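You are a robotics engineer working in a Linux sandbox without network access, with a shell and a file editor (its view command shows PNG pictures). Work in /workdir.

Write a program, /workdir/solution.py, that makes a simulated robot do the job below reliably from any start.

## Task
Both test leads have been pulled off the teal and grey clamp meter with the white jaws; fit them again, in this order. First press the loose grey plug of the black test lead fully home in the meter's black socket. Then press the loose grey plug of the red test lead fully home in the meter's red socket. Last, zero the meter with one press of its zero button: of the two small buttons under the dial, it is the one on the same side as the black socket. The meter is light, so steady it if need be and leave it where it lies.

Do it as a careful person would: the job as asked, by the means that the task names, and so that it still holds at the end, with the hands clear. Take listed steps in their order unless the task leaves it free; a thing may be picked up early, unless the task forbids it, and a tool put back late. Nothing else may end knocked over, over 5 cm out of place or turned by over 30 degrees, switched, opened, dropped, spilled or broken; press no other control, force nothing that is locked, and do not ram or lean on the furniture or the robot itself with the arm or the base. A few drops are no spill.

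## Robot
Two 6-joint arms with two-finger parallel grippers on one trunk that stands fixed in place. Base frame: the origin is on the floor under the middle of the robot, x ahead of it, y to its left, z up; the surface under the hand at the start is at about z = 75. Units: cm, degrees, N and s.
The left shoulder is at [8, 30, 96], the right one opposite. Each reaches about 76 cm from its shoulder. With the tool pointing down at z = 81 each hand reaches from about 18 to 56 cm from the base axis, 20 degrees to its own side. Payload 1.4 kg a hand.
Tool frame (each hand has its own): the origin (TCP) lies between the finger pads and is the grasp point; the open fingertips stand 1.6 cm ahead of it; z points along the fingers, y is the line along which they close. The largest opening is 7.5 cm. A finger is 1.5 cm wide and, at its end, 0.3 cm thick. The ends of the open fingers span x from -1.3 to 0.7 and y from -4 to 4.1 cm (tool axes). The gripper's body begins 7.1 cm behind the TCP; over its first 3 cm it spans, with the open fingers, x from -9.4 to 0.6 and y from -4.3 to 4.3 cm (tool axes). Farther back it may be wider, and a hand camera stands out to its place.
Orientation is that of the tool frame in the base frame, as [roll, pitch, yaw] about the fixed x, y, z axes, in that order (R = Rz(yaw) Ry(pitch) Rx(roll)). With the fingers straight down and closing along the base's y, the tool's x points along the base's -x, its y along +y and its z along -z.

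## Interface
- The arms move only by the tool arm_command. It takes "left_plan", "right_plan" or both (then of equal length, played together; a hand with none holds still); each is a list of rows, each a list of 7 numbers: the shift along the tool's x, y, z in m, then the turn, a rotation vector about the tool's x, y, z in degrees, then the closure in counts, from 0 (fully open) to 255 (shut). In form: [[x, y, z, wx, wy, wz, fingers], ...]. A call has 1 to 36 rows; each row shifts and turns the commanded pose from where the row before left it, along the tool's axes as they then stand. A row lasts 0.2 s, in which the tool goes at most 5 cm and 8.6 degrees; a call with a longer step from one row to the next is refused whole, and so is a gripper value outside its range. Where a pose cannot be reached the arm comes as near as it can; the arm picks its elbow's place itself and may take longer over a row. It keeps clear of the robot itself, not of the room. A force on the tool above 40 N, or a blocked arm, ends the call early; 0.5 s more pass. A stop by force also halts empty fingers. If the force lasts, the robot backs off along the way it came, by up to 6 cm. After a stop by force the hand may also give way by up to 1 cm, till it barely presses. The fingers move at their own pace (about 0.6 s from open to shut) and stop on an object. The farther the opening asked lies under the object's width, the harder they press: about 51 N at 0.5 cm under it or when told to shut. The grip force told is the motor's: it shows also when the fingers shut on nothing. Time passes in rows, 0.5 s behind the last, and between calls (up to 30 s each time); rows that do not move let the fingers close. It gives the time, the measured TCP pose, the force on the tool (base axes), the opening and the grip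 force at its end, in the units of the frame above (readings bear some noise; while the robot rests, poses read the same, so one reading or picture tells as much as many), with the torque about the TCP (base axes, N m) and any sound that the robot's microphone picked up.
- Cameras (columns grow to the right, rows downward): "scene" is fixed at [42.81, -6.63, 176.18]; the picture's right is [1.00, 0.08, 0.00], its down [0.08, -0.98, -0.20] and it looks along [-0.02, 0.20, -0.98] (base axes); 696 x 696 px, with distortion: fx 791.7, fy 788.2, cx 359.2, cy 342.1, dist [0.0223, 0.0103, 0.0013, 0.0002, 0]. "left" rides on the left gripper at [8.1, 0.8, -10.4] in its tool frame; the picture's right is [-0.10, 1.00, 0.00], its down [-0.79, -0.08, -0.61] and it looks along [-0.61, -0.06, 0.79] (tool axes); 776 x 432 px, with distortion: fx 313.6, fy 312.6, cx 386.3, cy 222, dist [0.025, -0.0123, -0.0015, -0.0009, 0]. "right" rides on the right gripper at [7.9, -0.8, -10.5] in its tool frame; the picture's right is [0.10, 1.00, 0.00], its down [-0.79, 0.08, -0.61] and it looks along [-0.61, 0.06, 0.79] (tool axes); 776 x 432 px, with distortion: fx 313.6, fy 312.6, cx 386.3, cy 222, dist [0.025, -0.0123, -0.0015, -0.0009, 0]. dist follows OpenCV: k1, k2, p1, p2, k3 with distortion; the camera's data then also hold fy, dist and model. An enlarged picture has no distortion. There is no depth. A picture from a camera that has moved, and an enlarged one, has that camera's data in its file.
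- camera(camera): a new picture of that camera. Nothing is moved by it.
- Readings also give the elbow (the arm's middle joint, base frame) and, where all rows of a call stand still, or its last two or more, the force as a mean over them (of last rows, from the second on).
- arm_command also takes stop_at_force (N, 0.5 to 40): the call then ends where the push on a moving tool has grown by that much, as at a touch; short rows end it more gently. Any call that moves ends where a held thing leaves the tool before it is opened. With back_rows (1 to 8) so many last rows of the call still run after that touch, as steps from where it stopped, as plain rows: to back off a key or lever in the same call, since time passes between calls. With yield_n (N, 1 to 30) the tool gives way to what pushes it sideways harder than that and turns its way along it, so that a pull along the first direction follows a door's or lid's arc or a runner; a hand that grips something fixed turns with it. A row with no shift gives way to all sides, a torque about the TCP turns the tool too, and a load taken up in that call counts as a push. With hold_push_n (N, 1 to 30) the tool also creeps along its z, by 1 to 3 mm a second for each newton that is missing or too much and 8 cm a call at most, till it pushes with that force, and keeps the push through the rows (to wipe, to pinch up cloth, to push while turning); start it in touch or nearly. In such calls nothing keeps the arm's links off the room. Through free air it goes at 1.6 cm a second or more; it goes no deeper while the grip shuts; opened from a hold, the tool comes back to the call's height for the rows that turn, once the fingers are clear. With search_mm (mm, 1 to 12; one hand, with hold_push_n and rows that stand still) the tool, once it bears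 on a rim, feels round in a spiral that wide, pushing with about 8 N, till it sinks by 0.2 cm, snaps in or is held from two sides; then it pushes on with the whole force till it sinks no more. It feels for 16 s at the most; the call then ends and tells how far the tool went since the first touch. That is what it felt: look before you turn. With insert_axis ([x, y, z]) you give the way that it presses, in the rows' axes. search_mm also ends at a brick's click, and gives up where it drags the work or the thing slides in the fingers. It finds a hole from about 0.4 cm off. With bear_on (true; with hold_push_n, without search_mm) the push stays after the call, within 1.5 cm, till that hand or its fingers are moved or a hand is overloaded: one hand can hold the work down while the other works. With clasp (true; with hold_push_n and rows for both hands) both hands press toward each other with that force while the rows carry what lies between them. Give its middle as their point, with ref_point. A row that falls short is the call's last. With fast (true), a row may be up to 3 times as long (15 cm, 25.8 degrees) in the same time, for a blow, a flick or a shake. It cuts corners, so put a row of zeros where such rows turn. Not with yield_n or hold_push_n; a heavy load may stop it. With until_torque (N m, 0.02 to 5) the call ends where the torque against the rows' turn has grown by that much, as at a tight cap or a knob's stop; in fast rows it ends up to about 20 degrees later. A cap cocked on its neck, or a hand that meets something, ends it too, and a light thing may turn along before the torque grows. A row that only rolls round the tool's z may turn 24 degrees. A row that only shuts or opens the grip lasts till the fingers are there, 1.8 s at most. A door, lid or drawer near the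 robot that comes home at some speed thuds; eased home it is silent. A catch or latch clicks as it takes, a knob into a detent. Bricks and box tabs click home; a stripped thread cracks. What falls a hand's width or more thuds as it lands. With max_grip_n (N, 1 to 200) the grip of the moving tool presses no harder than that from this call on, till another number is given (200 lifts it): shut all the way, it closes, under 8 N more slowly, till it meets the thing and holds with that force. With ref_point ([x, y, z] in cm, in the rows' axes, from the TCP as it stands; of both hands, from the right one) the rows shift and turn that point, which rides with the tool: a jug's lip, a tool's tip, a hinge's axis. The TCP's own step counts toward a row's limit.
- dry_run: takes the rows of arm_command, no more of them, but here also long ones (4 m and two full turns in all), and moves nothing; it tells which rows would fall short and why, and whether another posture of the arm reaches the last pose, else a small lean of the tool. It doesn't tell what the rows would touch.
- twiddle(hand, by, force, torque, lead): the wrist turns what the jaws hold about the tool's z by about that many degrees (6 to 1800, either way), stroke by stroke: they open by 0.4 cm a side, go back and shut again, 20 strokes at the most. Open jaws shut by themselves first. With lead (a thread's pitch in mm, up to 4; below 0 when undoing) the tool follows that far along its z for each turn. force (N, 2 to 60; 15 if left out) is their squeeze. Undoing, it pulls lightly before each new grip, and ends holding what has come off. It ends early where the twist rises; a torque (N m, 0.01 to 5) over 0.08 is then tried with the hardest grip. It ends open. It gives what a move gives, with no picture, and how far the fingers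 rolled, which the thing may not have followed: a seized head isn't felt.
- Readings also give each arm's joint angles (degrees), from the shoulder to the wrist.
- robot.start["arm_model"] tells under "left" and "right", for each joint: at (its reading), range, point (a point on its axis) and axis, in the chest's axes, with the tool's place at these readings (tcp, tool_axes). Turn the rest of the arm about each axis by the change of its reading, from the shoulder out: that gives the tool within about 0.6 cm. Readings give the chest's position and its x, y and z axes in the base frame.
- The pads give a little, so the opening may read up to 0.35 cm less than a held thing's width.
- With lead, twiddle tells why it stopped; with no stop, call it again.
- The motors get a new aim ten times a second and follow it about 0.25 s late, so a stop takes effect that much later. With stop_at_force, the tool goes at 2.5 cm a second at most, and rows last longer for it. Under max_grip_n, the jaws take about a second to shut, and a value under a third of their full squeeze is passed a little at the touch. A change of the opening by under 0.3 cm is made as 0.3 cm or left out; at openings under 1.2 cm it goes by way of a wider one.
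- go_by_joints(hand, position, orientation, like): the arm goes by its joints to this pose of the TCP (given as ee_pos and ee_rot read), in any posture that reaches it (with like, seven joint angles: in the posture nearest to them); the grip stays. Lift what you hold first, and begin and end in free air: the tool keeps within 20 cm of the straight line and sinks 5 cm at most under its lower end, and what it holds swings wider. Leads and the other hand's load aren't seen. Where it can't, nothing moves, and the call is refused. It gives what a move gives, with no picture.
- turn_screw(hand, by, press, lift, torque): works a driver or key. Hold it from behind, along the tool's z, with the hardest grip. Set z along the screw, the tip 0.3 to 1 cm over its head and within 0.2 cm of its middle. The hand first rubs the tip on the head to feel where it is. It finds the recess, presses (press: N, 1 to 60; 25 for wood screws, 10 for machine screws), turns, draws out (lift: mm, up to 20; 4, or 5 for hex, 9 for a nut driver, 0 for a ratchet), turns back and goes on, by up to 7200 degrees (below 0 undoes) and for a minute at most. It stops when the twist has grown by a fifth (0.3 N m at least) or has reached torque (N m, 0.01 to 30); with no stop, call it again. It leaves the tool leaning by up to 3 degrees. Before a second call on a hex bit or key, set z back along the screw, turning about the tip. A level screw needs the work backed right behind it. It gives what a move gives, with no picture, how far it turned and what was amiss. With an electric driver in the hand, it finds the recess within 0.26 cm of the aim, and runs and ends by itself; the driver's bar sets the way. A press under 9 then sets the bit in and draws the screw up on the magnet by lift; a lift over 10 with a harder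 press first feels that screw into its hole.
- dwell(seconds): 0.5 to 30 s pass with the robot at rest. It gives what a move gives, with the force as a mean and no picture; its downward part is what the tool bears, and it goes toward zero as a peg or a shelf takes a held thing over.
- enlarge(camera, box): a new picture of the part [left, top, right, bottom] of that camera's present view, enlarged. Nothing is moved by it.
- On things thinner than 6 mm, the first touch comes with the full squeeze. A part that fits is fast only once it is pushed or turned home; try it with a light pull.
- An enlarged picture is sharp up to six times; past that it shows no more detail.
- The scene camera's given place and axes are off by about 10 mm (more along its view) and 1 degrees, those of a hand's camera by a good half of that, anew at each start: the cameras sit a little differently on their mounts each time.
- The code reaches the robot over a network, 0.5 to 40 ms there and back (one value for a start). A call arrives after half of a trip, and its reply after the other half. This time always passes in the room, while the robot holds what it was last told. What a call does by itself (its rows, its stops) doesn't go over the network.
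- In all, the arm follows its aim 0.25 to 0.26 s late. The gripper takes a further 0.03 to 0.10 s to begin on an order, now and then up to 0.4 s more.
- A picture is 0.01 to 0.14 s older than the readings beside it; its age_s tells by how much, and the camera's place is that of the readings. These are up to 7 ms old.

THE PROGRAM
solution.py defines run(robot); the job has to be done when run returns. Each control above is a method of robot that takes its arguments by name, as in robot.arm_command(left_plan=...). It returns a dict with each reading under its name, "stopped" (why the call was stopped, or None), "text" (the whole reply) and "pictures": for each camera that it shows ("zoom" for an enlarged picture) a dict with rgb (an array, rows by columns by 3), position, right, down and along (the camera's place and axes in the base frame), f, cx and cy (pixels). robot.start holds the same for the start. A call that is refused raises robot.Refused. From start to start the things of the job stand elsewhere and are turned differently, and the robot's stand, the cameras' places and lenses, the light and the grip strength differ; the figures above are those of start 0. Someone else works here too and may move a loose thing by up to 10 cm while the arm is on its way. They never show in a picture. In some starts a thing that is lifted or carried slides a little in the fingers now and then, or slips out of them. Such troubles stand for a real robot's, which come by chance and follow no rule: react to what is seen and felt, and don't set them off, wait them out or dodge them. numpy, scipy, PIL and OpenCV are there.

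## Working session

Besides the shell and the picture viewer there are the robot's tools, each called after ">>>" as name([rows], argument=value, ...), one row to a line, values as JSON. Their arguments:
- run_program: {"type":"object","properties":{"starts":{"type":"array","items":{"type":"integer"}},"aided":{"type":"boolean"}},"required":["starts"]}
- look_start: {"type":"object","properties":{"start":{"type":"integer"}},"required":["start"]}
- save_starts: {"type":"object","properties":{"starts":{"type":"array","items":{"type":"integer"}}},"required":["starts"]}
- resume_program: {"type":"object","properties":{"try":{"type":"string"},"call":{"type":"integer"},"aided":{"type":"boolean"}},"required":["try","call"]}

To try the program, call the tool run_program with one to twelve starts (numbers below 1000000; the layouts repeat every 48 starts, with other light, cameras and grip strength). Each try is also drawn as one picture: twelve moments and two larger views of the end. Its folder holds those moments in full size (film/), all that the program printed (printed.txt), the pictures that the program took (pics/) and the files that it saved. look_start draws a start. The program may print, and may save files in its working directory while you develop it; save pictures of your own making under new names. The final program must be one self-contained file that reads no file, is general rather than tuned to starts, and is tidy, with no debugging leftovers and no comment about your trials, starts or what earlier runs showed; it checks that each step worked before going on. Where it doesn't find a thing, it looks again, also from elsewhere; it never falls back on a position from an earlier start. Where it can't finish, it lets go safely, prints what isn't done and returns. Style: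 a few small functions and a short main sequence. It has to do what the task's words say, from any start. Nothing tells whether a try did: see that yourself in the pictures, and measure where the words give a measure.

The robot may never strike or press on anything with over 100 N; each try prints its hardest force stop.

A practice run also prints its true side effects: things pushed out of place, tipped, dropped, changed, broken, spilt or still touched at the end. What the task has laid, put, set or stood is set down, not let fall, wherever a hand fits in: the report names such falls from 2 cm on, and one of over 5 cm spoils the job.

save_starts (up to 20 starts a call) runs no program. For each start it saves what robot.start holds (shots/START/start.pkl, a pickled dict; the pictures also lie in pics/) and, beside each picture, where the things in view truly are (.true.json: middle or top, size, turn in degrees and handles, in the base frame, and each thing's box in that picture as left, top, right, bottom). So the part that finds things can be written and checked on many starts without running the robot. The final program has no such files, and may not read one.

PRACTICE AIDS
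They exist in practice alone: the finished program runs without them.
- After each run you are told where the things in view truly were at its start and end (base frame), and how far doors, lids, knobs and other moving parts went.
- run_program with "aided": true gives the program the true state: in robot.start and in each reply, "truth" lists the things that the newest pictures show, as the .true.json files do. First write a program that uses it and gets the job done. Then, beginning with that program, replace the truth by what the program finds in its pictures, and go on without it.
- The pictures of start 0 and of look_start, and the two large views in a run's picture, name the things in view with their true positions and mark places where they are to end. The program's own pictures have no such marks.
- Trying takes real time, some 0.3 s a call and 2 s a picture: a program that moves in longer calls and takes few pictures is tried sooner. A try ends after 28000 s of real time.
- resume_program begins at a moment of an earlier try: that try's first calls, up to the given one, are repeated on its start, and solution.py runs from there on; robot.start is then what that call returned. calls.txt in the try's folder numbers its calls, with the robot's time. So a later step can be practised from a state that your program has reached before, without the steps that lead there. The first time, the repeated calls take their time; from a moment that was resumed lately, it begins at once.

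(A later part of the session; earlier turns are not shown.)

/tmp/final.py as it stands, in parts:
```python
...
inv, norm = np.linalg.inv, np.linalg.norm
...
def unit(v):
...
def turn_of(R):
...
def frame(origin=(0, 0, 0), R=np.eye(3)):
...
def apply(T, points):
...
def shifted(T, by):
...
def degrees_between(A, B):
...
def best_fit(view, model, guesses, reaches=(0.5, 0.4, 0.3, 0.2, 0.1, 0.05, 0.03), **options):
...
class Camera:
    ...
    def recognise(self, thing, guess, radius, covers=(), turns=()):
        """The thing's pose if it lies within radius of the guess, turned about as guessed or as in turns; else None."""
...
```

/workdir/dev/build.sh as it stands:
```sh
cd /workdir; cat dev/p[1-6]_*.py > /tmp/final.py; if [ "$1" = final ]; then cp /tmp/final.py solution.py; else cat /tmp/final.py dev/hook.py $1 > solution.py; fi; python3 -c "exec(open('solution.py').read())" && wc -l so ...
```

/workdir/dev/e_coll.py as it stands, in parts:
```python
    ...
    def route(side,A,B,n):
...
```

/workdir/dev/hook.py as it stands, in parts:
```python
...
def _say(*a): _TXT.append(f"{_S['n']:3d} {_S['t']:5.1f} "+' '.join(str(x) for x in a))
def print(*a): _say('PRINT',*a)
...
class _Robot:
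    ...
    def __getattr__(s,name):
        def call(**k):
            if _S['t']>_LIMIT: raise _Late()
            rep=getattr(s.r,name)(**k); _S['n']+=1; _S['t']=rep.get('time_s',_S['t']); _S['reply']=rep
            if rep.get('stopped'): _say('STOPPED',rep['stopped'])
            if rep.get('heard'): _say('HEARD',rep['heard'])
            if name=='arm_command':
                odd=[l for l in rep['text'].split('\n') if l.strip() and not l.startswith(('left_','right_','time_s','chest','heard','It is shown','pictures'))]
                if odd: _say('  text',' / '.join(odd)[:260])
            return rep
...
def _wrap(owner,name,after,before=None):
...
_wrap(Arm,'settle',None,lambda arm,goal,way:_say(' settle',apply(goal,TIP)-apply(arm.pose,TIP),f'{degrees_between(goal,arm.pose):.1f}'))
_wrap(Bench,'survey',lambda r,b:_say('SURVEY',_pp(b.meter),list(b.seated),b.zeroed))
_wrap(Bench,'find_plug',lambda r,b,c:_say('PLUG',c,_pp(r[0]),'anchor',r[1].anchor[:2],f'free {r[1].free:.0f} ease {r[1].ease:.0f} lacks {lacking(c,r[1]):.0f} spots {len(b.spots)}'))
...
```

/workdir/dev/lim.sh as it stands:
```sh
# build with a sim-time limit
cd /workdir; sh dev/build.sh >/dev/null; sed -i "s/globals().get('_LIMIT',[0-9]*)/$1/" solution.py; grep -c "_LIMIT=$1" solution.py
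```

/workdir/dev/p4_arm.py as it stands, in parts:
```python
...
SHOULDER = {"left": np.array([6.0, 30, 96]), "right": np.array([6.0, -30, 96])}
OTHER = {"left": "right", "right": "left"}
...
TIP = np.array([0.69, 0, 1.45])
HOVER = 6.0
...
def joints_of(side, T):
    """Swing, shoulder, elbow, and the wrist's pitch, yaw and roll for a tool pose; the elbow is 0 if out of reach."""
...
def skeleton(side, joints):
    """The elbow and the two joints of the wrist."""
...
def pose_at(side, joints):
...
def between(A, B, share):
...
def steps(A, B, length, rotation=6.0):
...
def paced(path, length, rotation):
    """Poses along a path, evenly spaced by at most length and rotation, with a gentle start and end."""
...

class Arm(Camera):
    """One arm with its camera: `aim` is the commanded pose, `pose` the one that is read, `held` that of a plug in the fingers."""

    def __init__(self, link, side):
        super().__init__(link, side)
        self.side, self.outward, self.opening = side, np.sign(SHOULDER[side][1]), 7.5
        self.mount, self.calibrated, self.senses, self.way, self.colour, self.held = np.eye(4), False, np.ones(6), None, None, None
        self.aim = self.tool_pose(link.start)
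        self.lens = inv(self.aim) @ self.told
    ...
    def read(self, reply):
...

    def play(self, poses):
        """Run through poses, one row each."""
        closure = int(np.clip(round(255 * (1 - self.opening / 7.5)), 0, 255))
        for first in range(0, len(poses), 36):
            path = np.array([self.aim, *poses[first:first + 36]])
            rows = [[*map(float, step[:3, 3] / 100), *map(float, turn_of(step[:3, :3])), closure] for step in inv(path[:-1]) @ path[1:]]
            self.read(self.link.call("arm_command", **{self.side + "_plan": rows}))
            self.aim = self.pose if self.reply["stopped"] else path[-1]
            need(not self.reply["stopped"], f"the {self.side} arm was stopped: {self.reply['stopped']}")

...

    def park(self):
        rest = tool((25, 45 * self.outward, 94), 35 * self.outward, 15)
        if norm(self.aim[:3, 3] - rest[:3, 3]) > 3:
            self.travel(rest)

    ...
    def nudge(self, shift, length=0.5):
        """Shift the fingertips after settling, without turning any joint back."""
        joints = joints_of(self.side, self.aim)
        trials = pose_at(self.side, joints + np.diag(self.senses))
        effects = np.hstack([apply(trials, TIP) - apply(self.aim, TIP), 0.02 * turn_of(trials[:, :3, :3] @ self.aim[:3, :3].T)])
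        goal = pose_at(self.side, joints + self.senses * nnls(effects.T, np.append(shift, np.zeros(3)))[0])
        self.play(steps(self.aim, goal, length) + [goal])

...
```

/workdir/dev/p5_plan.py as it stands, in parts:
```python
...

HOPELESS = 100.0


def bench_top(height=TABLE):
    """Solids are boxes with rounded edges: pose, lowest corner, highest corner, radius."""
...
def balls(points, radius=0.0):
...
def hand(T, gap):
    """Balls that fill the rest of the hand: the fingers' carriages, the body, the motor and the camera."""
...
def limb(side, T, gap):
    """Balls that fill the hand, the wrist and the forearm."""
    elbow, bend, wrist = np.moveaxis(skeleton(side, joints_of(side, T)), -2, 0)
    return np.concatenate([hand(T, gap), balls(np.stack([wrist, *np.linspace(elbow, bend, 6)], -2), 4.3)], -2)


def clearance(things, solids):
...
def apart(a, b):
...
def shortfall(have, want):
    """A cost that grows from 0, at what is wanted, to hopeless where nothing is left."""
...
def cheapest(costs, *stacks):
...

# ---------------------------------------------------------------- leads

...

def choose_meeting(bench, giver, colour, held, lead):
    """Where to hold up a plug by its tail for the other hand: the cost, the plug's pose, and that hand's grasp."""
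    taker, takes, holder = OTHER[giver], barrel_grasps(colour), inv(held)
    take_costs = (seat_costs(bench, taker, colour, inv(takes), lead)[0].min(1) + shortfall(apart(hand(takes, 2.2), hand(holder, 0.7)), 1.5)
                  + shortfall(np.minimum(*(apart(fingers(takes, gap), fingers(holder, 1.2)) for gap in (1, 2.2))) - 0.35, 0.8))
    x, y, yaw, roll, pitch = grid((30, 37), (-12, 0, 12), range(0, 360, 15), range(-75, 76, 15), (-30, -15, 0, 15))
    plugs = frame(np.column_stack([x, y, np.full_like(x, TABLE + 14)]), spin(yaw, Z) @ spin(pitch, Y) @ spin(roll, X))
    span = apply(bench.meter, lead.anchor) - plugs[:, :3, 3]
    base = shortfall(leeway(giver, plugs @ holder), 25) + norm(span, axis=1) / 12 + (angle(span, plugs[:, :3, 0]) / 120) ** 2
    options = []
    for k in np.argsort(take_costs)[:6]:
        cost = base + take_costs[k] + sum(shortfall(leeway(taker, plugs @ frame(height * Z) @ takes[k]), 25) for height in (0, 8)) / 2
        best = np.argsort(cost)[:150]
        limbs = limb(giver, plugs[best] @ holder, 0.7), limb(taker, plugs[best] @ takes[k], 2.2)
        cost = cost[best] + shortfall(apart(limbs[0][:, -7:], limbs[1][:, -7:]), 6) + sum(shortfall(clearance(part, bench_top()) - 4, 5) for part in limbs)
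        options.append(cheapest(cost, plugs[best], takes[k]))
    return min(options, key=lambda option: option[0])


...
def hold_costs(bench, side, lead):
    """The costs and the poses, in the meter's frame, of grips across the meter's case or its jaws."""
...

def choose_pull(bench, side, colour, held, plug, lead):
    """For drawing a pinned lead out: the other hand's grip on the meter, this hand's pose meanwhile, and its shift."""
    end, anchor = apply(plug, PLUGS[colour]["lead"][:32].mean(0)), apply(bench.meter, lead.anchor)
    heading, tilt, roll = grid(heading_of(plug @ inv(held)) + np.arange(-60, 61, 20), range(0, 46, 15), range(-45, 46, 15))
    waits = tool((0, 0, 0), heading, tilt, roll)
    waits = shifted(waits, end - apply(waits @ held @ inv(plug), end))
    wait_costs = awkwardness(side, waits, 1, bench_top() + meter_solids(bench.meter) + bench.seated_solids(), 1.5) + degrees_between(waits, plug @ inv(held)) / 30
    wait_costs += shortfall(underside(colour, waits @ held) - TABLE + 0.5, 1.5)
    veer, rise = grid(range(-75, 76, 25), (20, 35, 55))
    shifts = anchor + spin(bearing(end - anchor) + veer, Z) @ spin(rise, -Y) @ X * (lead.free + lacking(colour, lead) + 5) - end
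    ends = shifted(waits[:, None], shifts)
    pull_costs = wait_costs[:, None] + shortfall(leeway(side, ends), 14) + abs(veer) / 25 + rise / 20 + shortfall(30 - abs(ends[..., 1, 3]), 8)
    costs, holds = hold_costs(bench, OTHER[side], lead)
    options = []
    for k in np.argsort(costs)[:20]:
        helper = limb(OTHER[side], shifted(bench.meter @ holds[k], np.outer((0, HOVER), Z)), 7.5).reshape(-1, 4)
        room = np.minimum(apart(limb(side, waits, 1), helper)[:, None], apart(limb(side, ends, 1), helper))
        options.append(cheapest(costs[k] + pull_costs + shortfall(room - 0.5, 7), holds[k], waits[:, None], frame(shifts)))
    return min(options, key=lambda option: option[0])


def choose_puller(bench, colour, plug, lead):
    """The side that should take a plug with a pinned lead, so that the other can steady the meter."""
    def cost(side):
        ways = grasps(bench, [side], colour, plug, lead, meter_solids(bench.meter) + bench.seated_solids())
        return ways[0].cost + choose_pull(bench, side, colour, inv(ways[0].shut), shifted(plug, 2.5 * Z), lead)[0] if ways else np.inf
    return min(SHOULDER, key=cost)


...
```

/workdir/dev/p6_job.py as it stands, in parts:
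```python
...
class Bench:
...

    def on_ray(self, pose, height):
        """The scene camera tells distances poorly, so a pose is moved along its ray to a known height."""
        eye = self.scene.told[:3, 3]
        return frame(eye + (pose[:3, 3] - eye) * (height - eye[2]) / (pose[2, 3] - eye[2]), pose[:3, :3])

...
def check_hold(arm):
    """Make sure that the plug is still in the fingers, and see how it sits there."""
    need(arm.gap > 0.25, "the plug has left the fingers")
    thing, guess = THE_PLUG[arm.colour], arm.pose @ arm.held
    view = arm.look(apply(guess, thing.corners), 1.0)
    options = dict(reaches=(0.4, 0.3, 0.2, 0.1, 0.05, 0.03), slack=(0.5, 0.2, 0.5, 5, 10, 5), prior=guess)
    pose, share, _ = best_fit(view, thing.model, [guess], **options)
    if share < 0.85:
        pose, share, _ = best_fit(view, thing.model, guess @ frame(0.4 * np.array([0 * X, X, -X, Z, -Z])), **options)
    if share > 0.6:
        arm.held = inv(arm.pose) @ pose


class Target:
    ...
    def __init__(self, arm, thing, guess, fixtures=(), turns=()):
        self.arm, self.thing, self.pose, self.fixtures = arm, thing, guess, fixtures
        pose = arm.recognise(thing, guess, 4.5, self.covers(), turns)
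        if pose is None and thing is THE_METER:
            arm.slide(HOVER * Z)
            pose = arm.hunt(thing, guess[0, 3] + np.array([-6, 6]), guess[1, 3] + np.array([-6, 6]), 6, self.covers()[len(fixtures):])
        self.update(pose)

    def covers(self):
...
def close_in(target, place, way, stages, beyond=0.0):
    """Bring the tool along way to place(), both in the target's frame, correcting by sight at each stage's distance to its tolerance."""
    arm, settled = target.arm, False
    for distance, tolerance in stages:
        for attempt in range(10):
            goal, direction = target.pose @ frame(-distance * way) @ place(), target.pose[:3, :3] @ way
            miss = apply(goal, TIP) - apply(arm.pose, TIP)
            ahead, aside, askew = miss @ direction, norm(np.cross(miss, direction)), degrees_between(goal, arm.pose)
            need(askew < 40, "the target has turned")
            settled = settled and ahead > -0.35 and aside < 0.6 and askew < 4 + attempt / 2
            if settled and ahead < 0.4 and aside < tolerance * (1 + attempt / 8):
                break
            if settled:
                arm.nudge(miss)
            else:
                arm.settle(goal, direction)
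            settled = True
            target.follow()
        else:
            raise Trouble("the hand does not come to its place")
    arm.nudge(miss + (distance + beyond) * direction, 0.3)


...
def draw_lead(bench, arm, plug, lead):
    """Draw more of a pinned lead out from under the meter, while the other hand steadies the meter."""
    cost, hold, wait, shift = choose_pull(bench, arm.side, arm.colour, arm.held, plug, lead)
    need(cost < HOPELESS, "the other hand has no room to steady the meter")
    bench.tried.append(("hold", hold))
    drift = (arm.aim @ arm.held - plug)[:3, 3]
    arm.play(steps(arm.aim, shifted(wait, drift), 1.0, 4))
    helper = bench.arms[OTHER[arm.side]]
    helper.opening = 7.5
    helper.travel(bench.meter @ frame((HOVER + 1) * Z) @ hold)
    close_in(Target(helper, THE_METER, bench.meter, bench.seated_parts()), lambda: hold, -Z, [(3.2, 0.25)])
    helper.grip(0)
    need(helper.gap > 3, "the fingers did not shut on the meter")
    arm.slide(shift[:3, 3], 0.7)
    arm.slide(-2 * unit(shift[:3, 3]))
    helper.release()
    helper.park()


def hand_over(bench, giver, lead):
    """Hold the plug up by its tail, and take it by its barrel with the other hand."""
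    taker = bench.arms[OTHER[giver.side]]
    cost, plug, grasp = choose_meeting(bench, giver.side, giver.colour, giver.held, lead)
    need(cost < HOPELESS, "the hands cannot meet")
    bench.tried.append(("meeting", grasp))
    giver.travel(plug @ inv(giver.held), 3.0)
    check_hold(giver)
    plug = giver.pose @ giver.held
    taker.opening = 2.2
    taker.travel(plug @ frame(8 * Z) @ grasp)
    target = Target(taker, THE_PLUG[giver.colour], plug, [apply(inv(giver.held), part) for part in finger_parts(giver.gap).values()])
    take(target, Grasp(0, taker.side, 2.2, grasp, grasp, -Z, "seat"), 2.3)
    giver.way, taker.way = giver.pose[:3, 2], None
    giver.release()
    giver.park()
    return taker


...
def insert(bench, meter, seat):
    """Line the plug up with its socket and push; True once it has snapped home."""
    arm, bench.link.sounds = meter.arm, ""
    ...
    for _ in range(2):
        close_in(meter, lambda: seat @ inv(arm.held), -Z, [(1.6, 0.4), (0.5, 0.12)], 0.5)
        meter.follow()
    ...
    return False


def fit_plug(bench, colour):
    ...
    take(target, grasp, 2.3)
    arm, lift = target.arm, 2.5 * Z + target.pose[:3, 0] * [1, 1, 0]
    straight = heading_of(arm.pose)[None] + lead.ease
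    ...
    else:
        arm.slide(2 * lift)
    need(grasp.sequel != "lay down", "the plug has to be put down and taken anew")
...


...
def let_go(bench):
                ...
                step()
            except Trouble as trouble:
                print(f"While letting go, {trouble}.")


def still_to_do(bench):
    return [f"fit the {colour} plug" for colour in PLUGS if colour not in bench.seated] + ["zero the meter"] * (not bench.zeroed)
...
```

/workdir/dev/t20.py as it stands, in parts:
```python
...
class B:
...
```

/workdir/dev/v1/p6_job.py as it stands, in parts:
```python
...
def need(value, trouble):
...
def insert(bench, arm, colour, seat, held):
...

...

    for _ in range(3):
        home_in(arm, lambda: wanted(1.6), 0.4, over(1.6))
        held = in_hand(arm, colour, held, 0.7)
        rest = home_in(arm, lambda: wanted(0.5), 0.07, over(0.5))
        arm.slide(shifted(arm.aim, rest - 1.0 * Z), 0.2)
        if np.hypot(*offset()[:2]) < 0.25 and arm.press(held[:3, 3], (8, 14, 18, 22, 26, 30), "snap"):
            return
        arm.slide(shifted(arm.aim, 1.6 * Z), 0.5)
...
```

View /workdir/runs/012_start13/film/05_70s.png

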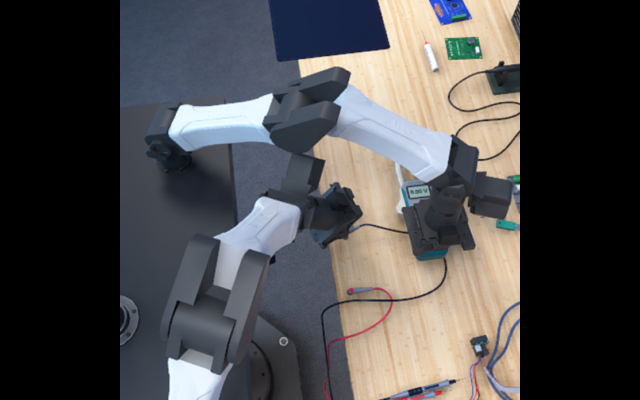

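```bash
cd /workdir; python3 - <<'EOF'
import re
def sub(f,a,b,n=1):
    s=open(f).read(); assert s.count(a)>=1,(f,a); open(f,'w').write(s.replace(a,b) if n==0 else s.replace(a,b,n))
f='dev/p4_arm.py'
sub(f,'''class Arm(Camera):''','''def route(side, A, B):
    """The way from one pose to another by the joints, never lower than the straight way."""
    start, end = joints_of(side, np.array([A, B]))
    shares = np.linspace(0, 1, int(abs(end - start).max() / 2) + 3)[1:-1]
    path = pose_at(side, start + shares[:, None] * (end - start))
    path[:, 2, 3] = np.maximum(path[:, 2, 3], A[2, 3] + shares * (B[2, 3] - A[2, 3]))
    return np.array([A, *path, B])


class Arm(Camera):''')
s=open(f).read()
i,j=s.index('    def play(self, poses):'),s.index('    def park(self):')
s=s[:i]+'''    def plan(self, poses):
        path, closure = np.array([self.aim, *poses]), int(np.clip(round(255 * (1 - self.opening / 7.5)), 0, 255))
        return {self.side + "_plan": [[*map(float, step[:3, 3] / 100), *map(float, turn_of(step[:3, :3])), closure] for step in inv(path[:-1]) @ path[1:]]}

    def play(self, poses):
        """Run through poses, one row each."""
        for first in range(0, len(poses), 36):
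            self.read(self.link.call("arm_command", **self.plan(poses[first:first + 36])))
            fault = self.reply["stopped"] or "short by" in self.reply["text"] and "a pose is out of reach"
            self.aim = self.pose if fault else poses[first:first + 36][-1]
            need(not fault, f"the {self.side} arm has stopped, as {fault}")

    def slide(self, shift, length=1.5):
        self.play(steps(self.aim, shifted(self.aim, shift), length))

    def travel(self, goal, length=4.0):
        self.play(paced(route(self.side, self.aim, goal), length, 2 * length))
        if norm(self.aim[:3, 3] - self.pose[:3, 3]) > 3.5 or degrees_between(self.aim, self.pose) > 9:
            self.aim = self.pose

'''+s[j:]
s=s.replace('0.02 * turn_of(trials','0.035 * turn_of(trials')
open(f,'w').write(s)

f='dev/p5_plan.py'
sub(f,'''    """Balls that fill the hand, the wrist and the forearm."""
    elbow, bend, wrist = np.moveaxis(skeleton(side, joints_of(side, T)), -2, 0)
    return np.concatenate([hand(T, gap), balls(np.stack([wrist, *np.linspace(elbow, bend, 6)], -2), 4.3)], -2)''',
'''    """Balls that fill the hand and the arm."""
    elbow, bend, wrist = np.moveaxis(skeleton(side, joints_of(side, T)), -2, 0)
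    middles = np.stack([wrist, *np.linspace(bend, elbow, 5), *np.linspace(elbow, SHOULDER[side], 4)[1:3]], -2)
    return np.concatenate([hand(T, gap), balls(middles, (6, 6, 4.5, 4.5, 5.5, 6.5, 6, 5))], -2)''')
sub(f,'''# ---------------------------------------------------------------- leads''','''def first_clear(costs, rooms, clear, *stacks):
    """The cheapest choice for two arms that passes the test; after each one that fails, more room between the arms is asked for."""
    costs = costs.copy()
    for _ in range(20):
        cost, *choice = cheapest(costs, *stacks)
        if cost >= HOPELESS or clear is None or clear(*choice):
            return cost, *choice
        costs += 4 * (rooms < rooms.flat[costs.argmin()] + 0.7)
    return HOPELESS, *choice


# ---------------------------------------------------------------- leads''')
sub(f,'def choose_meeting(bench, giver, colour, held, lead):','def choose_meeting(bench, giver, colour, held, lead, clear=None):')
sub(f,'''        cost = cost[best] + shortfall(apart(limbs[0][:, -7:], limbs[1][:, -7:]), 6) + sum(shortfall(clearance(part, bench_top()) - 4, 5) for part in limbs)
        options.append(cheapest(cost, plugs[best], takes[k]))
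    return min(options, key=lambda option: option[0])''',
'''        room = np.minimum(apart(limbs[0][:, -8:], limbs[1]), apart(limbs[0], limbs[1][:, -8:]))
        cost = cost[best] + shortfall(room + 2, 6) + sum(shortfall(clearance(part, bench_top()) - 3, 5) for part in limbs)
        options.append((cost, room + apart(hand(takes[k], 2.2), hand(holder, 0.7)), plugs[best], takes[k, None]))
    costs, rooms, plugs, takes = map(np.array, zip(*options))
    return first_clear(costs, rooms, clear, plugs, takes)''')
sub(f,'def choose_pull(bench, side, colour, held, plug, lead):','def choose_pull(bench, side, colour, held, plug, lead, clear=None):')
s=open(f).read()
i,j=s.index('    costs, holds = hold_costs(bench, OTHER[side], lead)'),s.index('def choose_puller')
s=s[:i]+'''    costs, holds = hold_costs(bench, OTHER[side], lead)
    best, limbs = np.argsort(costs)[:20], (limb(side, waits[:, None], 1), limb(side, ends, 1))
    helpers = limb(OTHER[side], shifted(bench.meter @ holds[best, None], np.outer((0, HOVER), Z)), 7.5)
    rooms = np.array([np.minimum(apart(limbs[0], np.vstack(helper)), apart(limbs[1], helper[0])) for helper in helpers])
    return first_clear(costs[best, None, None] + pull_costs + shortfall(rooms + 2, 9), rooms, clear, holds[best, None, None], waits[:, None], frame(shifts))


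'''+s[j:]
s=s.replace('shifted(plug, 2.5 * Z), lead)[0] if ways','shifted(plug, LIFT * Z), lead)[0] if ways').replace('HOPELESS = 100.0\n','HOPELESS = 100.0\nLIFT = 3.2\n')
open(f,'w').write(s)

f='dev/p6_job.py'
sub(f,'''    def on_ray(self''','''    def rehearse(self, *moves):
        """Whether the robot can take its arms, one after the other, along these paths."""
        paths = {side: [arm.aim] for side, arm in self.arms.items()}
        for arm, path in moves:
            paths[arm.side] += list(path[np.linspace(0, len(path) - 1, min(len(path), 11)).astype(int)])
            paths[OTHER[arm.side]] += paths[OTHER[arm.side]][-1:] * min(len(path), 11)
        left, right = (arm.plan(paths[side][1:]) for side, arm in self.arms.items())
        return "short by" not in self.link.call("dry_run", **left, **right)["text"]

    def on_ray(self''')
sub(f,'''    options = dict(reaches=(0.4, 0.3, 0.2, 0.1, 0.05, 0.03), slack=(0.5, 0.2, 0.5, 5, 10, 5), prior=guess)
    pose, share, _ = best_fit(view, thing.model, [guess], **options)
    if share < 0.85:
        pose, share, _ = best_fit(view, thing.model, guess @ frame(0.4 * np.array([0 * X, X, -X, Z, -Z])), **options)
    if share > 0.6:
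''','''    options = dict(slack=(0.5, 0.2, 0.5, 5, 10, 5), prior=guess)
    fits = [best_fit(view, thing.model, [guess], (0.15, 0.1, 0.05, 0.03), **options)]
    if fits[0][1] < 0.75:
        fits.append(best_fit(view, thing.model, guess @ frame(0.4 * np.array([0 * X, X, -X, Z, -Z])), (0.4, 0.3, 0.2, 0.1, 0.05, 0.03), **options))
    pose, share, _ = max(fits, key=lambda result: result[1] * result[2])
    if share > 0.6:
''')
sub(f,'arm.recognise(thing, guess, 4.5, self.covers(), turns)','arm.recognise(thing, guess, 6, self.covers(), turns)')
sub(f,'ahead > -0.35 and aside','ahead > -0.2 - distance / 4 and aside')
sub(f,'''                arm.nudge(miss)
''','''                arm.nudge(miss - min(ahead, 0) * direction)
''')
sub(f,'''    arm.nudge(miss + (distance + beyond) * direction, 0.3)
''','''    end = apply(goal, TIP) + (distance + beyond) * direction
    for _ in range(2):
        if (end - apply(arm.pose, TIP)) @ direction > 0.2 + beyond:
            arm.nudge(end - apply(arm.pose, TIP), 0.3)
''')
sub(f,'''    cost, hold, wait, shift = choose_pull(bench, arm.side, arm.colour, arm.held, plug, lead)
    need(cost < HOPELESS, "the other hand has no room to steady the meter")
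    bench.tried.append(("hold", hold))
    drift = (arm.aim @ arm.held - plug)[:3, 3]
    arm.play(steps(arm.aim, shifted(wait, drift), 1.0, 4))
    helper = bench.arms[OTHER[arm.side]]
    helper.opening = 7.5
    helper.travel(bench.meter @ frame((HOVER + 1) * Z) @ hold)
''','''    helper, drift = bench.arms[OTHER[arm.side]], (arm.aim @ arm.held - plug)[:3, 3]
    helper.opening = 7.5

    def clear(hold, wait, shift):
        wait, hold = shifted(wait, drift), bench.meter @ hold
        hold = shifted(hold, 2 * unit((wait - hold)[:3, 3]))
        return bench.rehearse((arm, wait[None]), (helper, route(helper.side, helper.aim, shifted(hold, HOVER * Z))),
                              (helper, hold[None]), (arm, between(wait, shift @ wait, np.linspace(0, 1, 5))))

    cost, hold, wait, shift = choose_pull(bench, arm.side, arm.colour, arm.held, plug, lead, clear)
    need(cost < HOPELESS, "the other hand has no room to steady the meter")
    bench.tried.append(("hold", hold))
    arm.play(steps(arm.aim, shifted(wait, drift), 1.0, 4))
    helper.travel(bench.meter @ frame((HOVER + 1) * Z) @ hold)
''')
sub(f,'''    cost, plug, grasp = choose_meeting(bench, giver.side, giver.colour, giver.held, lead)
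''','''    taker.opening = 2.2

    def clear(plug, grasp):
        return bench.rehearse((giver, route(giver.side, giver.aim, plug @ inv(giver.held))),
                              (taker, route(taker.side, taker.aim, plug @ frame(8 * Z) @ grasp)), (taker, plug @ frame(np.outer((4, 0, -1), Z)) @ grasp))

    cost, plug, grasp = choose_meeting(bench, giver.side, giver.colour, giver.held, lead, clear)
''')
sub(f,'''    taker.opening = 2.2
    taker.travel(plug''','''    taker.travel(plug''')
sub(f,'[(1.6, 0.4), (0.5, 0.12)], 0.5)','[(1.6, 0.4), (0.65, 0.12)], 0.5)')
sub(f,'2.5 * Z + target.pose[:3, 0] * [1, 1, 0]','LIFT * Z + 1.2 * target.pose[:3, 0] * [1, 1, 0]')
sub(f,'arm.slide(2 * lift)','arm.slide(1.4 * lift)')
sub(f,'''            try:
                step()
            except Trouble as trouble:
                print(f"While letting go, {trouble}.")
''','''            for _ in range(3):
                try:
                    step()
                    break
                except Trouble as trouble:
                    print(f"While letting go, {trouble}.")
''')
f='dev/hook.py'
sub(f,"if l.strip() and not l.startswith(","if l.strip() and 'joints allow' not in l and not l.startswith(")
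sub(f,"_wrap(Bench,'survey'","_wrap(Bench,'rehearse',lambda r,*a:_say('REHEARSE',r,_S['reply']['text'][:170]))\n_wrap(Bench,'survey'")
EOF
sh dev/build.sh; cat dev/t20.py
```

```text
1410 solution.py
# offline planner over all layouts
exec(open('/workdir/dev/dbg.py').read())
S={**pickle.load(open('dev/scene0.pkl','rb')),**pickle.load(open('dev/scene1.pkl','rb'))}
class B:
    def __init__(s,m): s.meter=m; s.seated={}
    def seated_solids(s): return [x for c,seat in s.seated.items() for x in plug_solids(c,s.meter@seat)]
    def doubt(s,k,T): return 0
def tl(T): return np.degrees(np.arcsin(-T[2,0]))
for s in map(int,sys.argv[1:]):
    q,cast,o=S[s]; v=View(q,cast,np.eye(4)); b=B(o['meter']); line=f'{s:2d}'; t0=time.time()
    for c in PLUGS:
        P=o[c].copy(); P[2,3]+=TABLE-apply(P,THE_PLUG[c].corners)[:,2].min(); lead=read_lead(v,c,P,b.meter)
        sol=meter_solids(b.meter)+b.seated_solids(); line+=f' | {c[0]} l{angle(P[:3,2],Z):.0f} e{lead.ease:.0f}'; sides=list(SHOULDER); nb=None
        if lead.free<99: line+=f' PIN{lead.free:.0f}/{lacking(c,lead):.0f}'
        sides=[choose_puller(b,c,P,lead)] if lacking(c,lead)>0 else list(SHOULDER)
        G=grasps(b,sides,c,P,lead,sol)
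        if not G: line+=' NONE'; continue
        g=G[0]; line+=f' {g.cost:.0f} {g.side[0]} {g.sequel[:4]} t{tl(P@g.tool):.0f} r{degrees_between(g.tool,g.shut):.0f}'; side=g.side; held=inv(g.shut); st=heading_of(P@g.shut)[None]+lead.ease
        if lacking(c,lead)>0:
            cost,hold,wait,sh=choose_pull(b,side,c,held,shifted(P,2.5*Z+P[:3,0]),lead); line+=f' PULL {cost:.0f} x{hold[0,3]:.0f} turn{degrees_between(wait,P@g.shut):.0f} {sh[:3,3].round()}'
        if g.sequel=='hand over':
            cost,pl,take=choose_meeting(b,g.side,c,held,lead); side=OTHER[side]; held=inv(take); st=None; line+=f' M{cost:.0f} f{int(take[0,0]>0)}'
        cost,seat=cheapest(*seat_costs(b,side,c,held[None],lead,st)); b.seated[c]=seat
        line+=f' seat {cost:.0f} y{bearing(seat[:3,0]):.0f} t{tl(b.meter@seat@inv(held)):.0f} L{lead_costs(c,lead,seat[None])[0]:.0f}'
    cost,p,side=min(((*choose_press(b,sd),sd) for sd in SHOULDER),key=lambda t:t[0])
    print(line,f'| z {cost:.0f} {side[0]} t{tl(b.meter@p):.0f} {time.time()-t0:.0f}s',flush=True)
```

```bash
cd /workdir; sed -i 's/shifted(P,2.5\*Z+P\[:3,0\])/shifted(P,LIFT*Z+P[:3,0])/' dev/t20.py; (python3 dev/t20.py 2 3 13 17 22 & python3 dev/t20.py 27 28 41 44 7 12; wait) 2>&1 | cut -c1-300; sh dev/lim.sh 300
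```

```text
 2 | b l0 e162 PIN3/14 5 r seat t30 r0 PULL 4 x-0 turn28 [-18.  -1.   4.] seat 4 y120 t30 L0 | r l0 e-5 1 r seat t20 r0 seat 1 y-90 t19 L0 | z 1 r t28 8s
27 | b l0 e77 PIN10/9 45 r lay  t15 r0 PULL 2 x6 turn21 [ -4. -12.   5.] seat 112 y-36 t15 L1 | r l20 e47 14 l seat t10 r20 seat 9 y54 t8 L2 | z 5 l t33 13s
 3 | b l0 e-105 1 l seat t25 r0 seat 0 y162 t22 L0 | r l20 e-90 PIN14/0 11 l seat t30 r20 PULL 3 x-0 turn48 [-6.  1.  4.] seat 5 y0 t26 L0 | z 2 r t27 8s
28 | b l20 e98 0 r seat t9 r0 seat 0 y84 t13 L0 | r l20 e-130 PIN14/3 9 r seat t15 r20 PULL 4 x4 turn17 [-4. -5. 10.] seat 4 y168 t13 L0 | z 0 l t11 9s
13 | b l20 e107 PIN11/5 5 r seat t28 r0 PULL 2 x4 turn8 [-9.  3.  3.] seat 5 y-18 t28 L3 | r l0 e-129 4 l seat t15 r0 seat 4 y-108 t16 L0 | z 8 l t29 9s
41 | b l0 e-62 PIN8/20 5 l seat t40 r0 PULL 8 x17 turn76 [ 7. 19. 15.] seat 4 y-36 t40 L1 | r l0 e61 12 l seat t40 r0 seat 11 y-48 t40 L0 | z 2 r t30 9s
17 | b l0 e-128 4 l seat t30 r0 seat 3 y-42 t28 L2 | r l0 e-175 PIN5/9 22 r seat t20 r0 PULL 5 x-0 turn39 [-11.  -4.   9.] seat 22 y12 t18 L4 | z 5 r t19 14s
44 | b l0 e-180 PIN14/1 14 l seat t45 r0 PULL 4 x-1 turn0 [-3.  3.  3.] seat 13 y-162 t46 L3 | r l20 e-38 29 l seat t44 r10 seat 22 y30 t45 L8 | z 14 r t49 12s
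22 | b l20 e32 0 l seat t14 r0 seat 0 y144 t14 L0 | r l20 e0 PIN16/1 6 r seat t10 r20 PULL 2 x4 turn12 [ 2. -9.  5.] seat 1 y-72 t11 L0 | z 0 l t16 9s
 7 | b l0 e-31 2 r seat t30 r0 seat 2 y-36 t22 L1 | r l60 e96 22 r hand t9 r0 M10 f1 seat 7 y-114 t24 L0 | z 1 r t21 5s
12 | b l60 e40 19 r hand t17 r0 M7 f1 seat 3 y174 t-1 L0 | r l0 e10 4 r seat t25 r0 seat 4 y-174 t24 L0 | z 0 l t15 5s
1
```

>>> run_program(starts=[13,2,7,12])

```text
start 13: the program ran to its end; ended at 300 s after 216 calls; force stops 0; side effects: none; picture: runs/015_start13/film.png
truly, at the start (base frame, cm): black meter plug middle [36.6, 13.2, 76.3], turned -11.0 degrees; clamp meter middle [52.1, 18.0, 76.7], turned -1.0 degrees; red meter plug middle [37.3, 2.3, 75.5], turned 37.0 degrees; meter zero button middle [50.9, 11.6, 78.5], slid to -0.0 (shut 0.0, open 0.1); needle post seven middle [43.1, -35.4, 78.7], turned to 0.0 degrees (shut 0.0, open 25.0); needle post six middle [44.5, -35.5, 78.7], turned to 0.0 degrees (shut 0.0, open 25.0); needle post five middle [45.9, -35.5, 78.7], turned to 0.0 degrees (shut 0.0, open 25.0); probe needle four middle [47.2, -35.4, 78.9], slid to 0.0 (shut 0.0, open 1.2); probe needle seven middle [41.8, -39.1, 78.9], slid to 0.0 (shut 0.0, open 1.2); needle post four middle [47.4, -35.7, 78.7], turned to 0.0 degrees (shut 0.0, open 25.0); probe needle six middle [43.3, -39.5, 79.0], slid to 0.0 (shut 0.0, open 1.2); circuit board middle [48.6, -26.6, 78.6], turned 177.0 degrees; probe station middle [47.8, -30.5, 76.4], turned 176.0 degrees; needle point three middle [49.6, -33.0, 78.8], turned to 0.2 degrees (shut 0.0, open -6.0); probe needle five middle [44.2, -39.4, 78.9], slid to 0.0 (shut 0.0, open 1.2); board holder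 middle [48.6, -26.6, 77.9], turned 177.0 degrees
truly, at the end (base frame, cm): black meter plug middle [50.9, 12.0, 79.7], turned 45.0 degrees; clamp meter middle [50.8, 20.8, 76.5], turned 3.0 degrees; red meter plug middle [54.4, 10.6, 79.0], turned 17.0 degrees; meter zero button middle [50.1, 14.3, 78.1], slid to -0.0 (shut 0.0, open 0.1); probe needle seven middle [41.8, -39.1, 78.9], slid to 0.0 (shut 0.0, open 1.2); probe needle six middle [43.3, -39.5, 79.0], slid to 0.0 (shut 0.0, open 1.2); probe needle five middle [44.2, -39.4, 78.9], slid to 0.0 (shut 0.0, open 1.2); red test lead middle [40.2, -52.5, 75.9]; needle post seven middle [43.1, -35.4, 78.7], turned to 0.0 degrees (shut 0.0, open 25.0); needle post six middle [44.5, -35.5, 78.7], turned to 0.0 degrees (shut 0.0, open 25.0); probe needle three middle [47.0, -40.6, 79.0], slid to 0.0 (shut 0.0, open 0.4); needle post five middle [45.9, -35.5, 78.7], turned to 0.0 degrees (shut 0.0, open 25.0); test lead clip middle [48.6, -41.4, 79.7], turned 176.0 degrees; probe needle four middle [47.2, -35.4, 78.9], slid to 0.0 (shut 0.0, open 1.2); crocodile clip lever middle [46.7, -44.0, 75.7], turned to -0.0 degrees (shut 0.0, open 20.0); probe needle two middle [48.8, -40.6, 79.0], slid to 0.0 (shut 0.0, open 0.4)
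truly, parts that move: meter zero button slides from 0 (shut) to 1 (open) mm: -0 at the start, -0 to 0.1 on the way, -0 at the end; needle post seven turns from 0 (shut) to 25 (open) degrees: 0 at the start, 0 to 0 on the way, 0 at the end; needle post six turns from 0 (shut) to 25 (open) degrees: 0 at the start, 0 to 0 on the way, 0 at the end; needle post five turns from 0 (shut) to 25 (open) degrees: 0 at the start, 0 to 0 on the way, 0 at the end; probe needle four slides from 0 (shut) to 12 (open) mm: 0 at the start, 0 to 0 on the way, 0 at the end; probe needle seven slides from 0 (shut) to 12 (open) mm: 0 at the start, 0 to 0 on the way, 0 at the end; needle post four turns from 0 (shut) to 25 (open) degrees: 0 at the start, 0 to 0 on the way, 0 at the end; probe needle six slides from 0 (shut) to 12 (open) mm: 0 at the start, 0 to 0 on the way, 0 at the end

start 2: the program ran to its end; ended at 301 s after 241 calls; force stops 0; side effects: meter was pushed out of place; meter black plug is still touched; picture: runs/015_start2/film.png
truly, at the start (base frame, cm): black meter plug middle [39.1, -2.8, 76.0], turned 10.0 degrees; clamp meter middle [55.7, -4.1, 76.7], turned -120.0 degrees; red meter plug middle [29.9, -10.5, 75.8], turned -127.0 degrees; meter zero button middle [50.7, 0.1, 78.4], slid to -0.0 (shut 0.0, open 0.1); circuit board middle [38.6, -31.6, 78.6], turned 177.0 degrees; board holder middle [38.6, -31.6, 77.9], turned 177.0 degrees; red hook-up wire middle [41.8, -23.6, 78.3]; needle point three middle [39.6, -38.0, 78.8], turned to 0.2 degrees (shut 0.0, open -6.0); needle point two middle [40.9, -38.2, 78.8], turned to 0.2 degrees (shut 0.0, open -6.0); black hook-up wire middle [42.0, -23.6, 78.0]; needle point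 one middle [41.9, -38.2, 78.8], turned to 0.2 degrees (shut 0.0, open -6.0); blue hook-up wire middle [41.3, -23.4, 78.1]; probe station middle [37.8, -35.5, 76.4], turned 176.0 degrees; orange hook-up wire middle [42.5, -23.8, 77.7]; teal hook-up wire middle [42.8, -23.9, 77.4]; channel one scope probe middle [47.8, -36.4, 78.6], turned 176.0 degrees
truly, at the end (base frame, cm): black meter plug middle [43.9, -8.0, 81.7], turned -47.0 degrees; clamp meter middle [52.4, -6.0, 76.7], turned -76.0 degrees; meter zero button middle [45.9, -6.5, 78.4], slid to -0.0 (shut 0.0, open 0.1); meter hold button middle [46.4, -8.6, 78.4], slid to -0.0 (shut 0.0, open 0.1); meter dial middle [49.1, -6.8, 78.7], turned to 35.0 degrees (shut 0.0, open 105.0); debug adapter middle [46.6, -16.3, 76.4], turned -180.0 degrees; ribbon cable middle [46.4, -18.7, 76.4], turned to -0.1 degrees (shut 0.0, open 80.0); clamp jaw trigger middle [54.6, -2.2, 76.6], turned to -0.0 degrees (shut 0.0, open 18.0); ribbon cable middle [46.4, -20.4, 76.6], turned to -0.0 degrees (shut 0.0, open 80.0); probe needle seven middle [31.8, -44.1, 78.9], slid to 0.0 (shut 0.0, open 1.2); probe needle six middle [33.3, -44.5, 79.0], slid to 0.0 (shut 0.0, open 1.2); blue hook-up wire middle [41.3, -23.4, 78.1]; red hook-up wire middle [41.8, -23.6, 78.3]; black hook-up wire middle [42.0, -23.6, 78.0]; needle post seven middle [33.1, -40.4, 78.7], turned to 0.0 degrees (shut 0.0, open 25.0); probe needle five middle [34.2, -44.4, 78.9], slid to 0.0 (shut 0.0, open 1.2)
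truly, parts that move: meter zero button slides from 0 (shut) to 1 (open) mm: -0 at the start, -0 to -0 on the way, -0 at the end; needle point three turns from 0 (shut) to -6 (open) degrees: 0.2 at the start, 0.2 to 0.2 on the way, 0.2 at the end; needle point two turns from 0 (shut) to -6 (open) degrees: 0.2 at the start, 0.2 to 0.2 on the way, 0.2 at the end; needle point one turns from 0 (shut) to -6 (open) degrees: 0.2 at the start, 0.2 to 0.2 on the way, 0.2 at the end; ribbon cable turns from 0 (shut) to 80 (open) degrees: -0 at the start, -0 to -0 on the way, -0 at the end; ribbon cable turns from 0 (shut) to 80 (open) degrees: -0.1 at the start, -0.1 to -0.1 on the way, -0.1 at the end; ribbon cable turns from 0 (shut) to 80 (open) degrees: 0.2 at the start, 0.2 to 0.2 on the way, 0.2 at the end; probe needle seven slides from 0 (shut) to 12 (open) mm: 0 at the start, 0 to 0 on the way, 0 at the end

start 7: the program ran to its end; ended at 302 s after 222 calls; force stops 1, the hardest at 40 N; side effects: meter red plug is still touched; picture: runs/015_start7/film.png
truly, at the start (base frame, cm): black meter plug middle [38.4, -0.1, 76.4], turned -151.0 degrees; clamp meter middle [52.0, -8.5, 78.7], turned -172.0 degrees; red meter plug middle [29.9, -8.3, 75.5], turned 96.0 degrees; meter zero button middle [52.1, -1.7, 79.1], slid to -0.0 (shut 0.0, open 0.1); needle post six middle [39.5, -35.5, 78.7], turned to 0.0 degrees (shut 0.0, open 25.0); needle post seven middle [38.1, -35.4, 78.7], turned to 0.0 degrees (shut 0.0, open 25.0); probe needle four middle [42.2, -35.4, 78.9], slid to 0.0 (shut 0.0, open 1.2); needle post five middle [40.9, -35.5, 78.7], turned to 0.0 degrees (shut 0.0, open 25.0); needle point three middle [44.6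, -33.0, 78.8], turned to 0.2 degrees (shut 0.0, open -6.0); circuit board middle [43.6, -26.6, 78.6], turned 177.0 degrees; needle post four middle [42.4, -35.7, 78.7], turned to 0.0 degrees (shut 0.0, open 25.0); probe station middle [42.8, -30.5, 76.4], turned 176.0 degrees; board holder middle [43.6, -26.6, 77.9], turned 177.0 degrees; needle point two middle [45.9, -33.2, 78.8], turned to 0.2 degrees (shut 0.0, open -6.0); needle post three middle [43.9, -35.8, 78.7], turned to 0.0 degrees (shut 0.0, open 25.0); needle point one middle [46.9, -33.2, 78.8], turned to 0.2 degrees (shut 0.0, open -6.0)
truly, at the end (base frame, cm): black meter plug middle [50.6, 3.2, 79.8], turned 107.0 degrees; clamp meter middle [51.8, -8.2, 78.6], turned -173.0 degrees; red meter plug middle [48.2, 1.0, 81.2], turned -115.0 degrees; meter zero button middle [52.1, -1.5, 79.1], slid to -0.0 (shut 0.0, open 0.1); meter hold button middle [49.9, -1.7, 79.1], slid to -0.0 (shut 0.0, open 0.1); meter dial middle [51.4, -4.5, 79.9], turned to 35.0 degrees (shut 0.0, open 105.0); clamp jaw trigger middle [55.4, -10.7, 79.1], turned to -0.0 degrees (shut 0.0, open 18.0); debug adapter middle [51.6, -11.7, 76.4], turned 179.0 degrees; usb stick middle [63.9, 10.9, 75.4], turned -110.0 degrees; ribbon cable middle [51.4, -15.8, 76.6], turned to 7.3 degrees (shut 0.0, open 80.0); small usb plug middle [62.1, -12.7, 76.0], turned -73.0 degrees; ribbon cable middle [52.2, -18.0, 77.0], turned to -7.7 degrees (shut 0.0, open 80.0); blue hook-up wire middle [46.4, -18.6, 78.1]; red hook-up wire middle [46.8, -18.8, 78.3]; black hook-up wire middle [47.0, -18.9, 78.1]; orange hook-up wire middle [47.5, -19.0, 77.7]
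truly, parts that move: meter zero button slides from 0 (shut) to 1 (open) mm: -0 at the start, -0 to -0 on the way, -0 at the end; needle post six turns from 0 (shut) to 25 (open) degrees: 0 at the start, 0 to 0 on the way, 0 at the end; needle post seven turns from 0 (shut) to 25 (open) degrees: 0 at the start, 0 to 0 on the way, 0 at the end; probe needle four slides from 0 (shut) to 12 (open) mm: 0 at the start, 0 to 0 on the way, 0 at the end; needle post five turns from 0 (shut) to 25 (open) degrees: 0 at the start, 0 to 0 on the way, 0 at the end; needle point three turns from 0 (shut) to -6 (open) degrees: 0.2 at the start, 0.2 to 0.2 on the way, 0.2 at the end; needle post four turns from 0 (shut) to 25 (open) degrees: 0 at the start, 0 to 0 on the way, 0 at the end; needle point two turns from 0 (shut) to -6 (open) degrees: 0.2 at the start, 0.2 to 0.2 on the way, 0.2 at the end

start 12: the program ran to its end; ended at 315 s after 180 calls; force stops 0; side effects: none; picture: runs/015_start12/film.png
truly, at the start (base frame, cm): black meter plug middle [30.9, 14.9, 75.8], turned 151.0 degrees; clamp meter middle [50.8, 8.7, 76.5], turned -10.0 degrees; red meter plug middle [40.3, -9.4, 75.7], turned -149.0 degrees; meter zero button middle [48.5, 2.6, 78.1], slid to -0.0 (shut 0.0, open 0.1); circuit board middle [43.6, -31.6, 78.6], turned 177.0 degrees; board holder middle [43.6, -31.6, 77.9], turned 177.0 degrees; probe station middle [42.8, -35.5, 76.4], turned 176.0 degrees; needle point three middle [44.6, -38.0, 78.8], turned to 0.2 degrees (shut 0.0, open -6.0); red hook-up wire middle [46.8, -23.6, 78.3]; blue hook-up wire middle [46.3, -23.4, 78.1]; needle point two middle [45.9, -38.2, 78.8], turned to 0.2 degrees (shut 0.0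, open -6.0); black hook-up wire middle [47.0, -23.6, 78.0]; probe needle four middle [42.2, -40.4, 78.9], slid to 0.0 (shut 0.0, open 1.2); needle post seven middle [38.1, -40.4, 78.7], turned to 0.0 degrees (shut 0.0, open 25.0); needle post six middle [39.5, -40.5, 78.7], turned to 0.0 degrees (shut 0.0, open 25.0); needle post five middle [40.9, -40.5, 78.7], turned to 0.0 degrees (shut 0.0, open 25.0)
truly, at the end (base frame, cm): black meter plug middle [30.9, 14.9, 75.8], turned 151.0 degrees; clamp meter middle [50.8, 8.7, 76.5], turned -10.0 degrees; red meter plug middle [40.3, -9.4, 75.7], turned -149.0 degrees; meter zero button middle [48.5, 2.6, 78.1], slid to -0.0 (shut 0.0, open 0.1); clamp jaw trigger middle [48.1, 12.3, 76.5], turned to -0.0 degrees (shut 0.0, open 18.0); meter dial middle [50.2, 5.3, 78.5], turned to 35.0 degrees (shut 0.0, open 105.0); meter hold button middle [50.7, 2.2, 78.1], slid to -0.0 (shut 0.0, open 0.1); cartridge fuse middle [59.5, 15.0, 75.3], turned -11.0 degrees; cartridge fuse middle [59.5, 10.0, 75.3], turned -11.0 degrees; leather desk pad middle [36.5, 64.8, 75.1], turned 180.0 degrees; usb stick middle [63.9, 5.9, 75.4], turned -110.0 degrees; black meter lead middle [27.1, -4.7, 54.9]; debug adapter middle [51.6, -16.3, 76.4], turned -180.0 degrees; black test probe middle [41.0, -21.7, 75.6], turned -85.0 degrees; rechargeable battery middle [70.0, 15.5, 76.0], turned 90.0 degrees; rechargeable battery middle [70.0, 13.5, 76.0], turned 90.0 degrees
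truly, parts that move: meter zero button slides from 0 (shut) to 1 (open) mm: -0 at the start, -0 to -0 on the way, -0 at the end; needle point three turns from 0 (shut) to -6 (open) degrees: 0.2 at the start, 0.2 to 0.2 on the way, 0.2 at the end; needle point two turns from 0 (shut) to -6 (open) degrees: 0.2 at the start, 0.2 to 0.2 on the way, 0.2 at the end; probe needle four slides from 0 (shut) to 12 (open) mm: 0 at the start, 0 to 0 on the way, 0 at the end; needle post seven turns from 0 (shut) to 25 (open) degrees: 0 at the start, 0 to 0 on the way, 0 at the end; needle post six turns from 0 (shut) to 25 (open) degrees: 0 at the start, 0 to 0 on the way, 0 at the end; needle post five turns from 0 (shut) to 25 (open) degrees: 0 at the start, 0 to 0 on the way, 0 at the end; ribbon cable turns from 0 (shut) to 80 (open) degrees: -0 at the start, -0 to -0 on the way, -0 at the end
```

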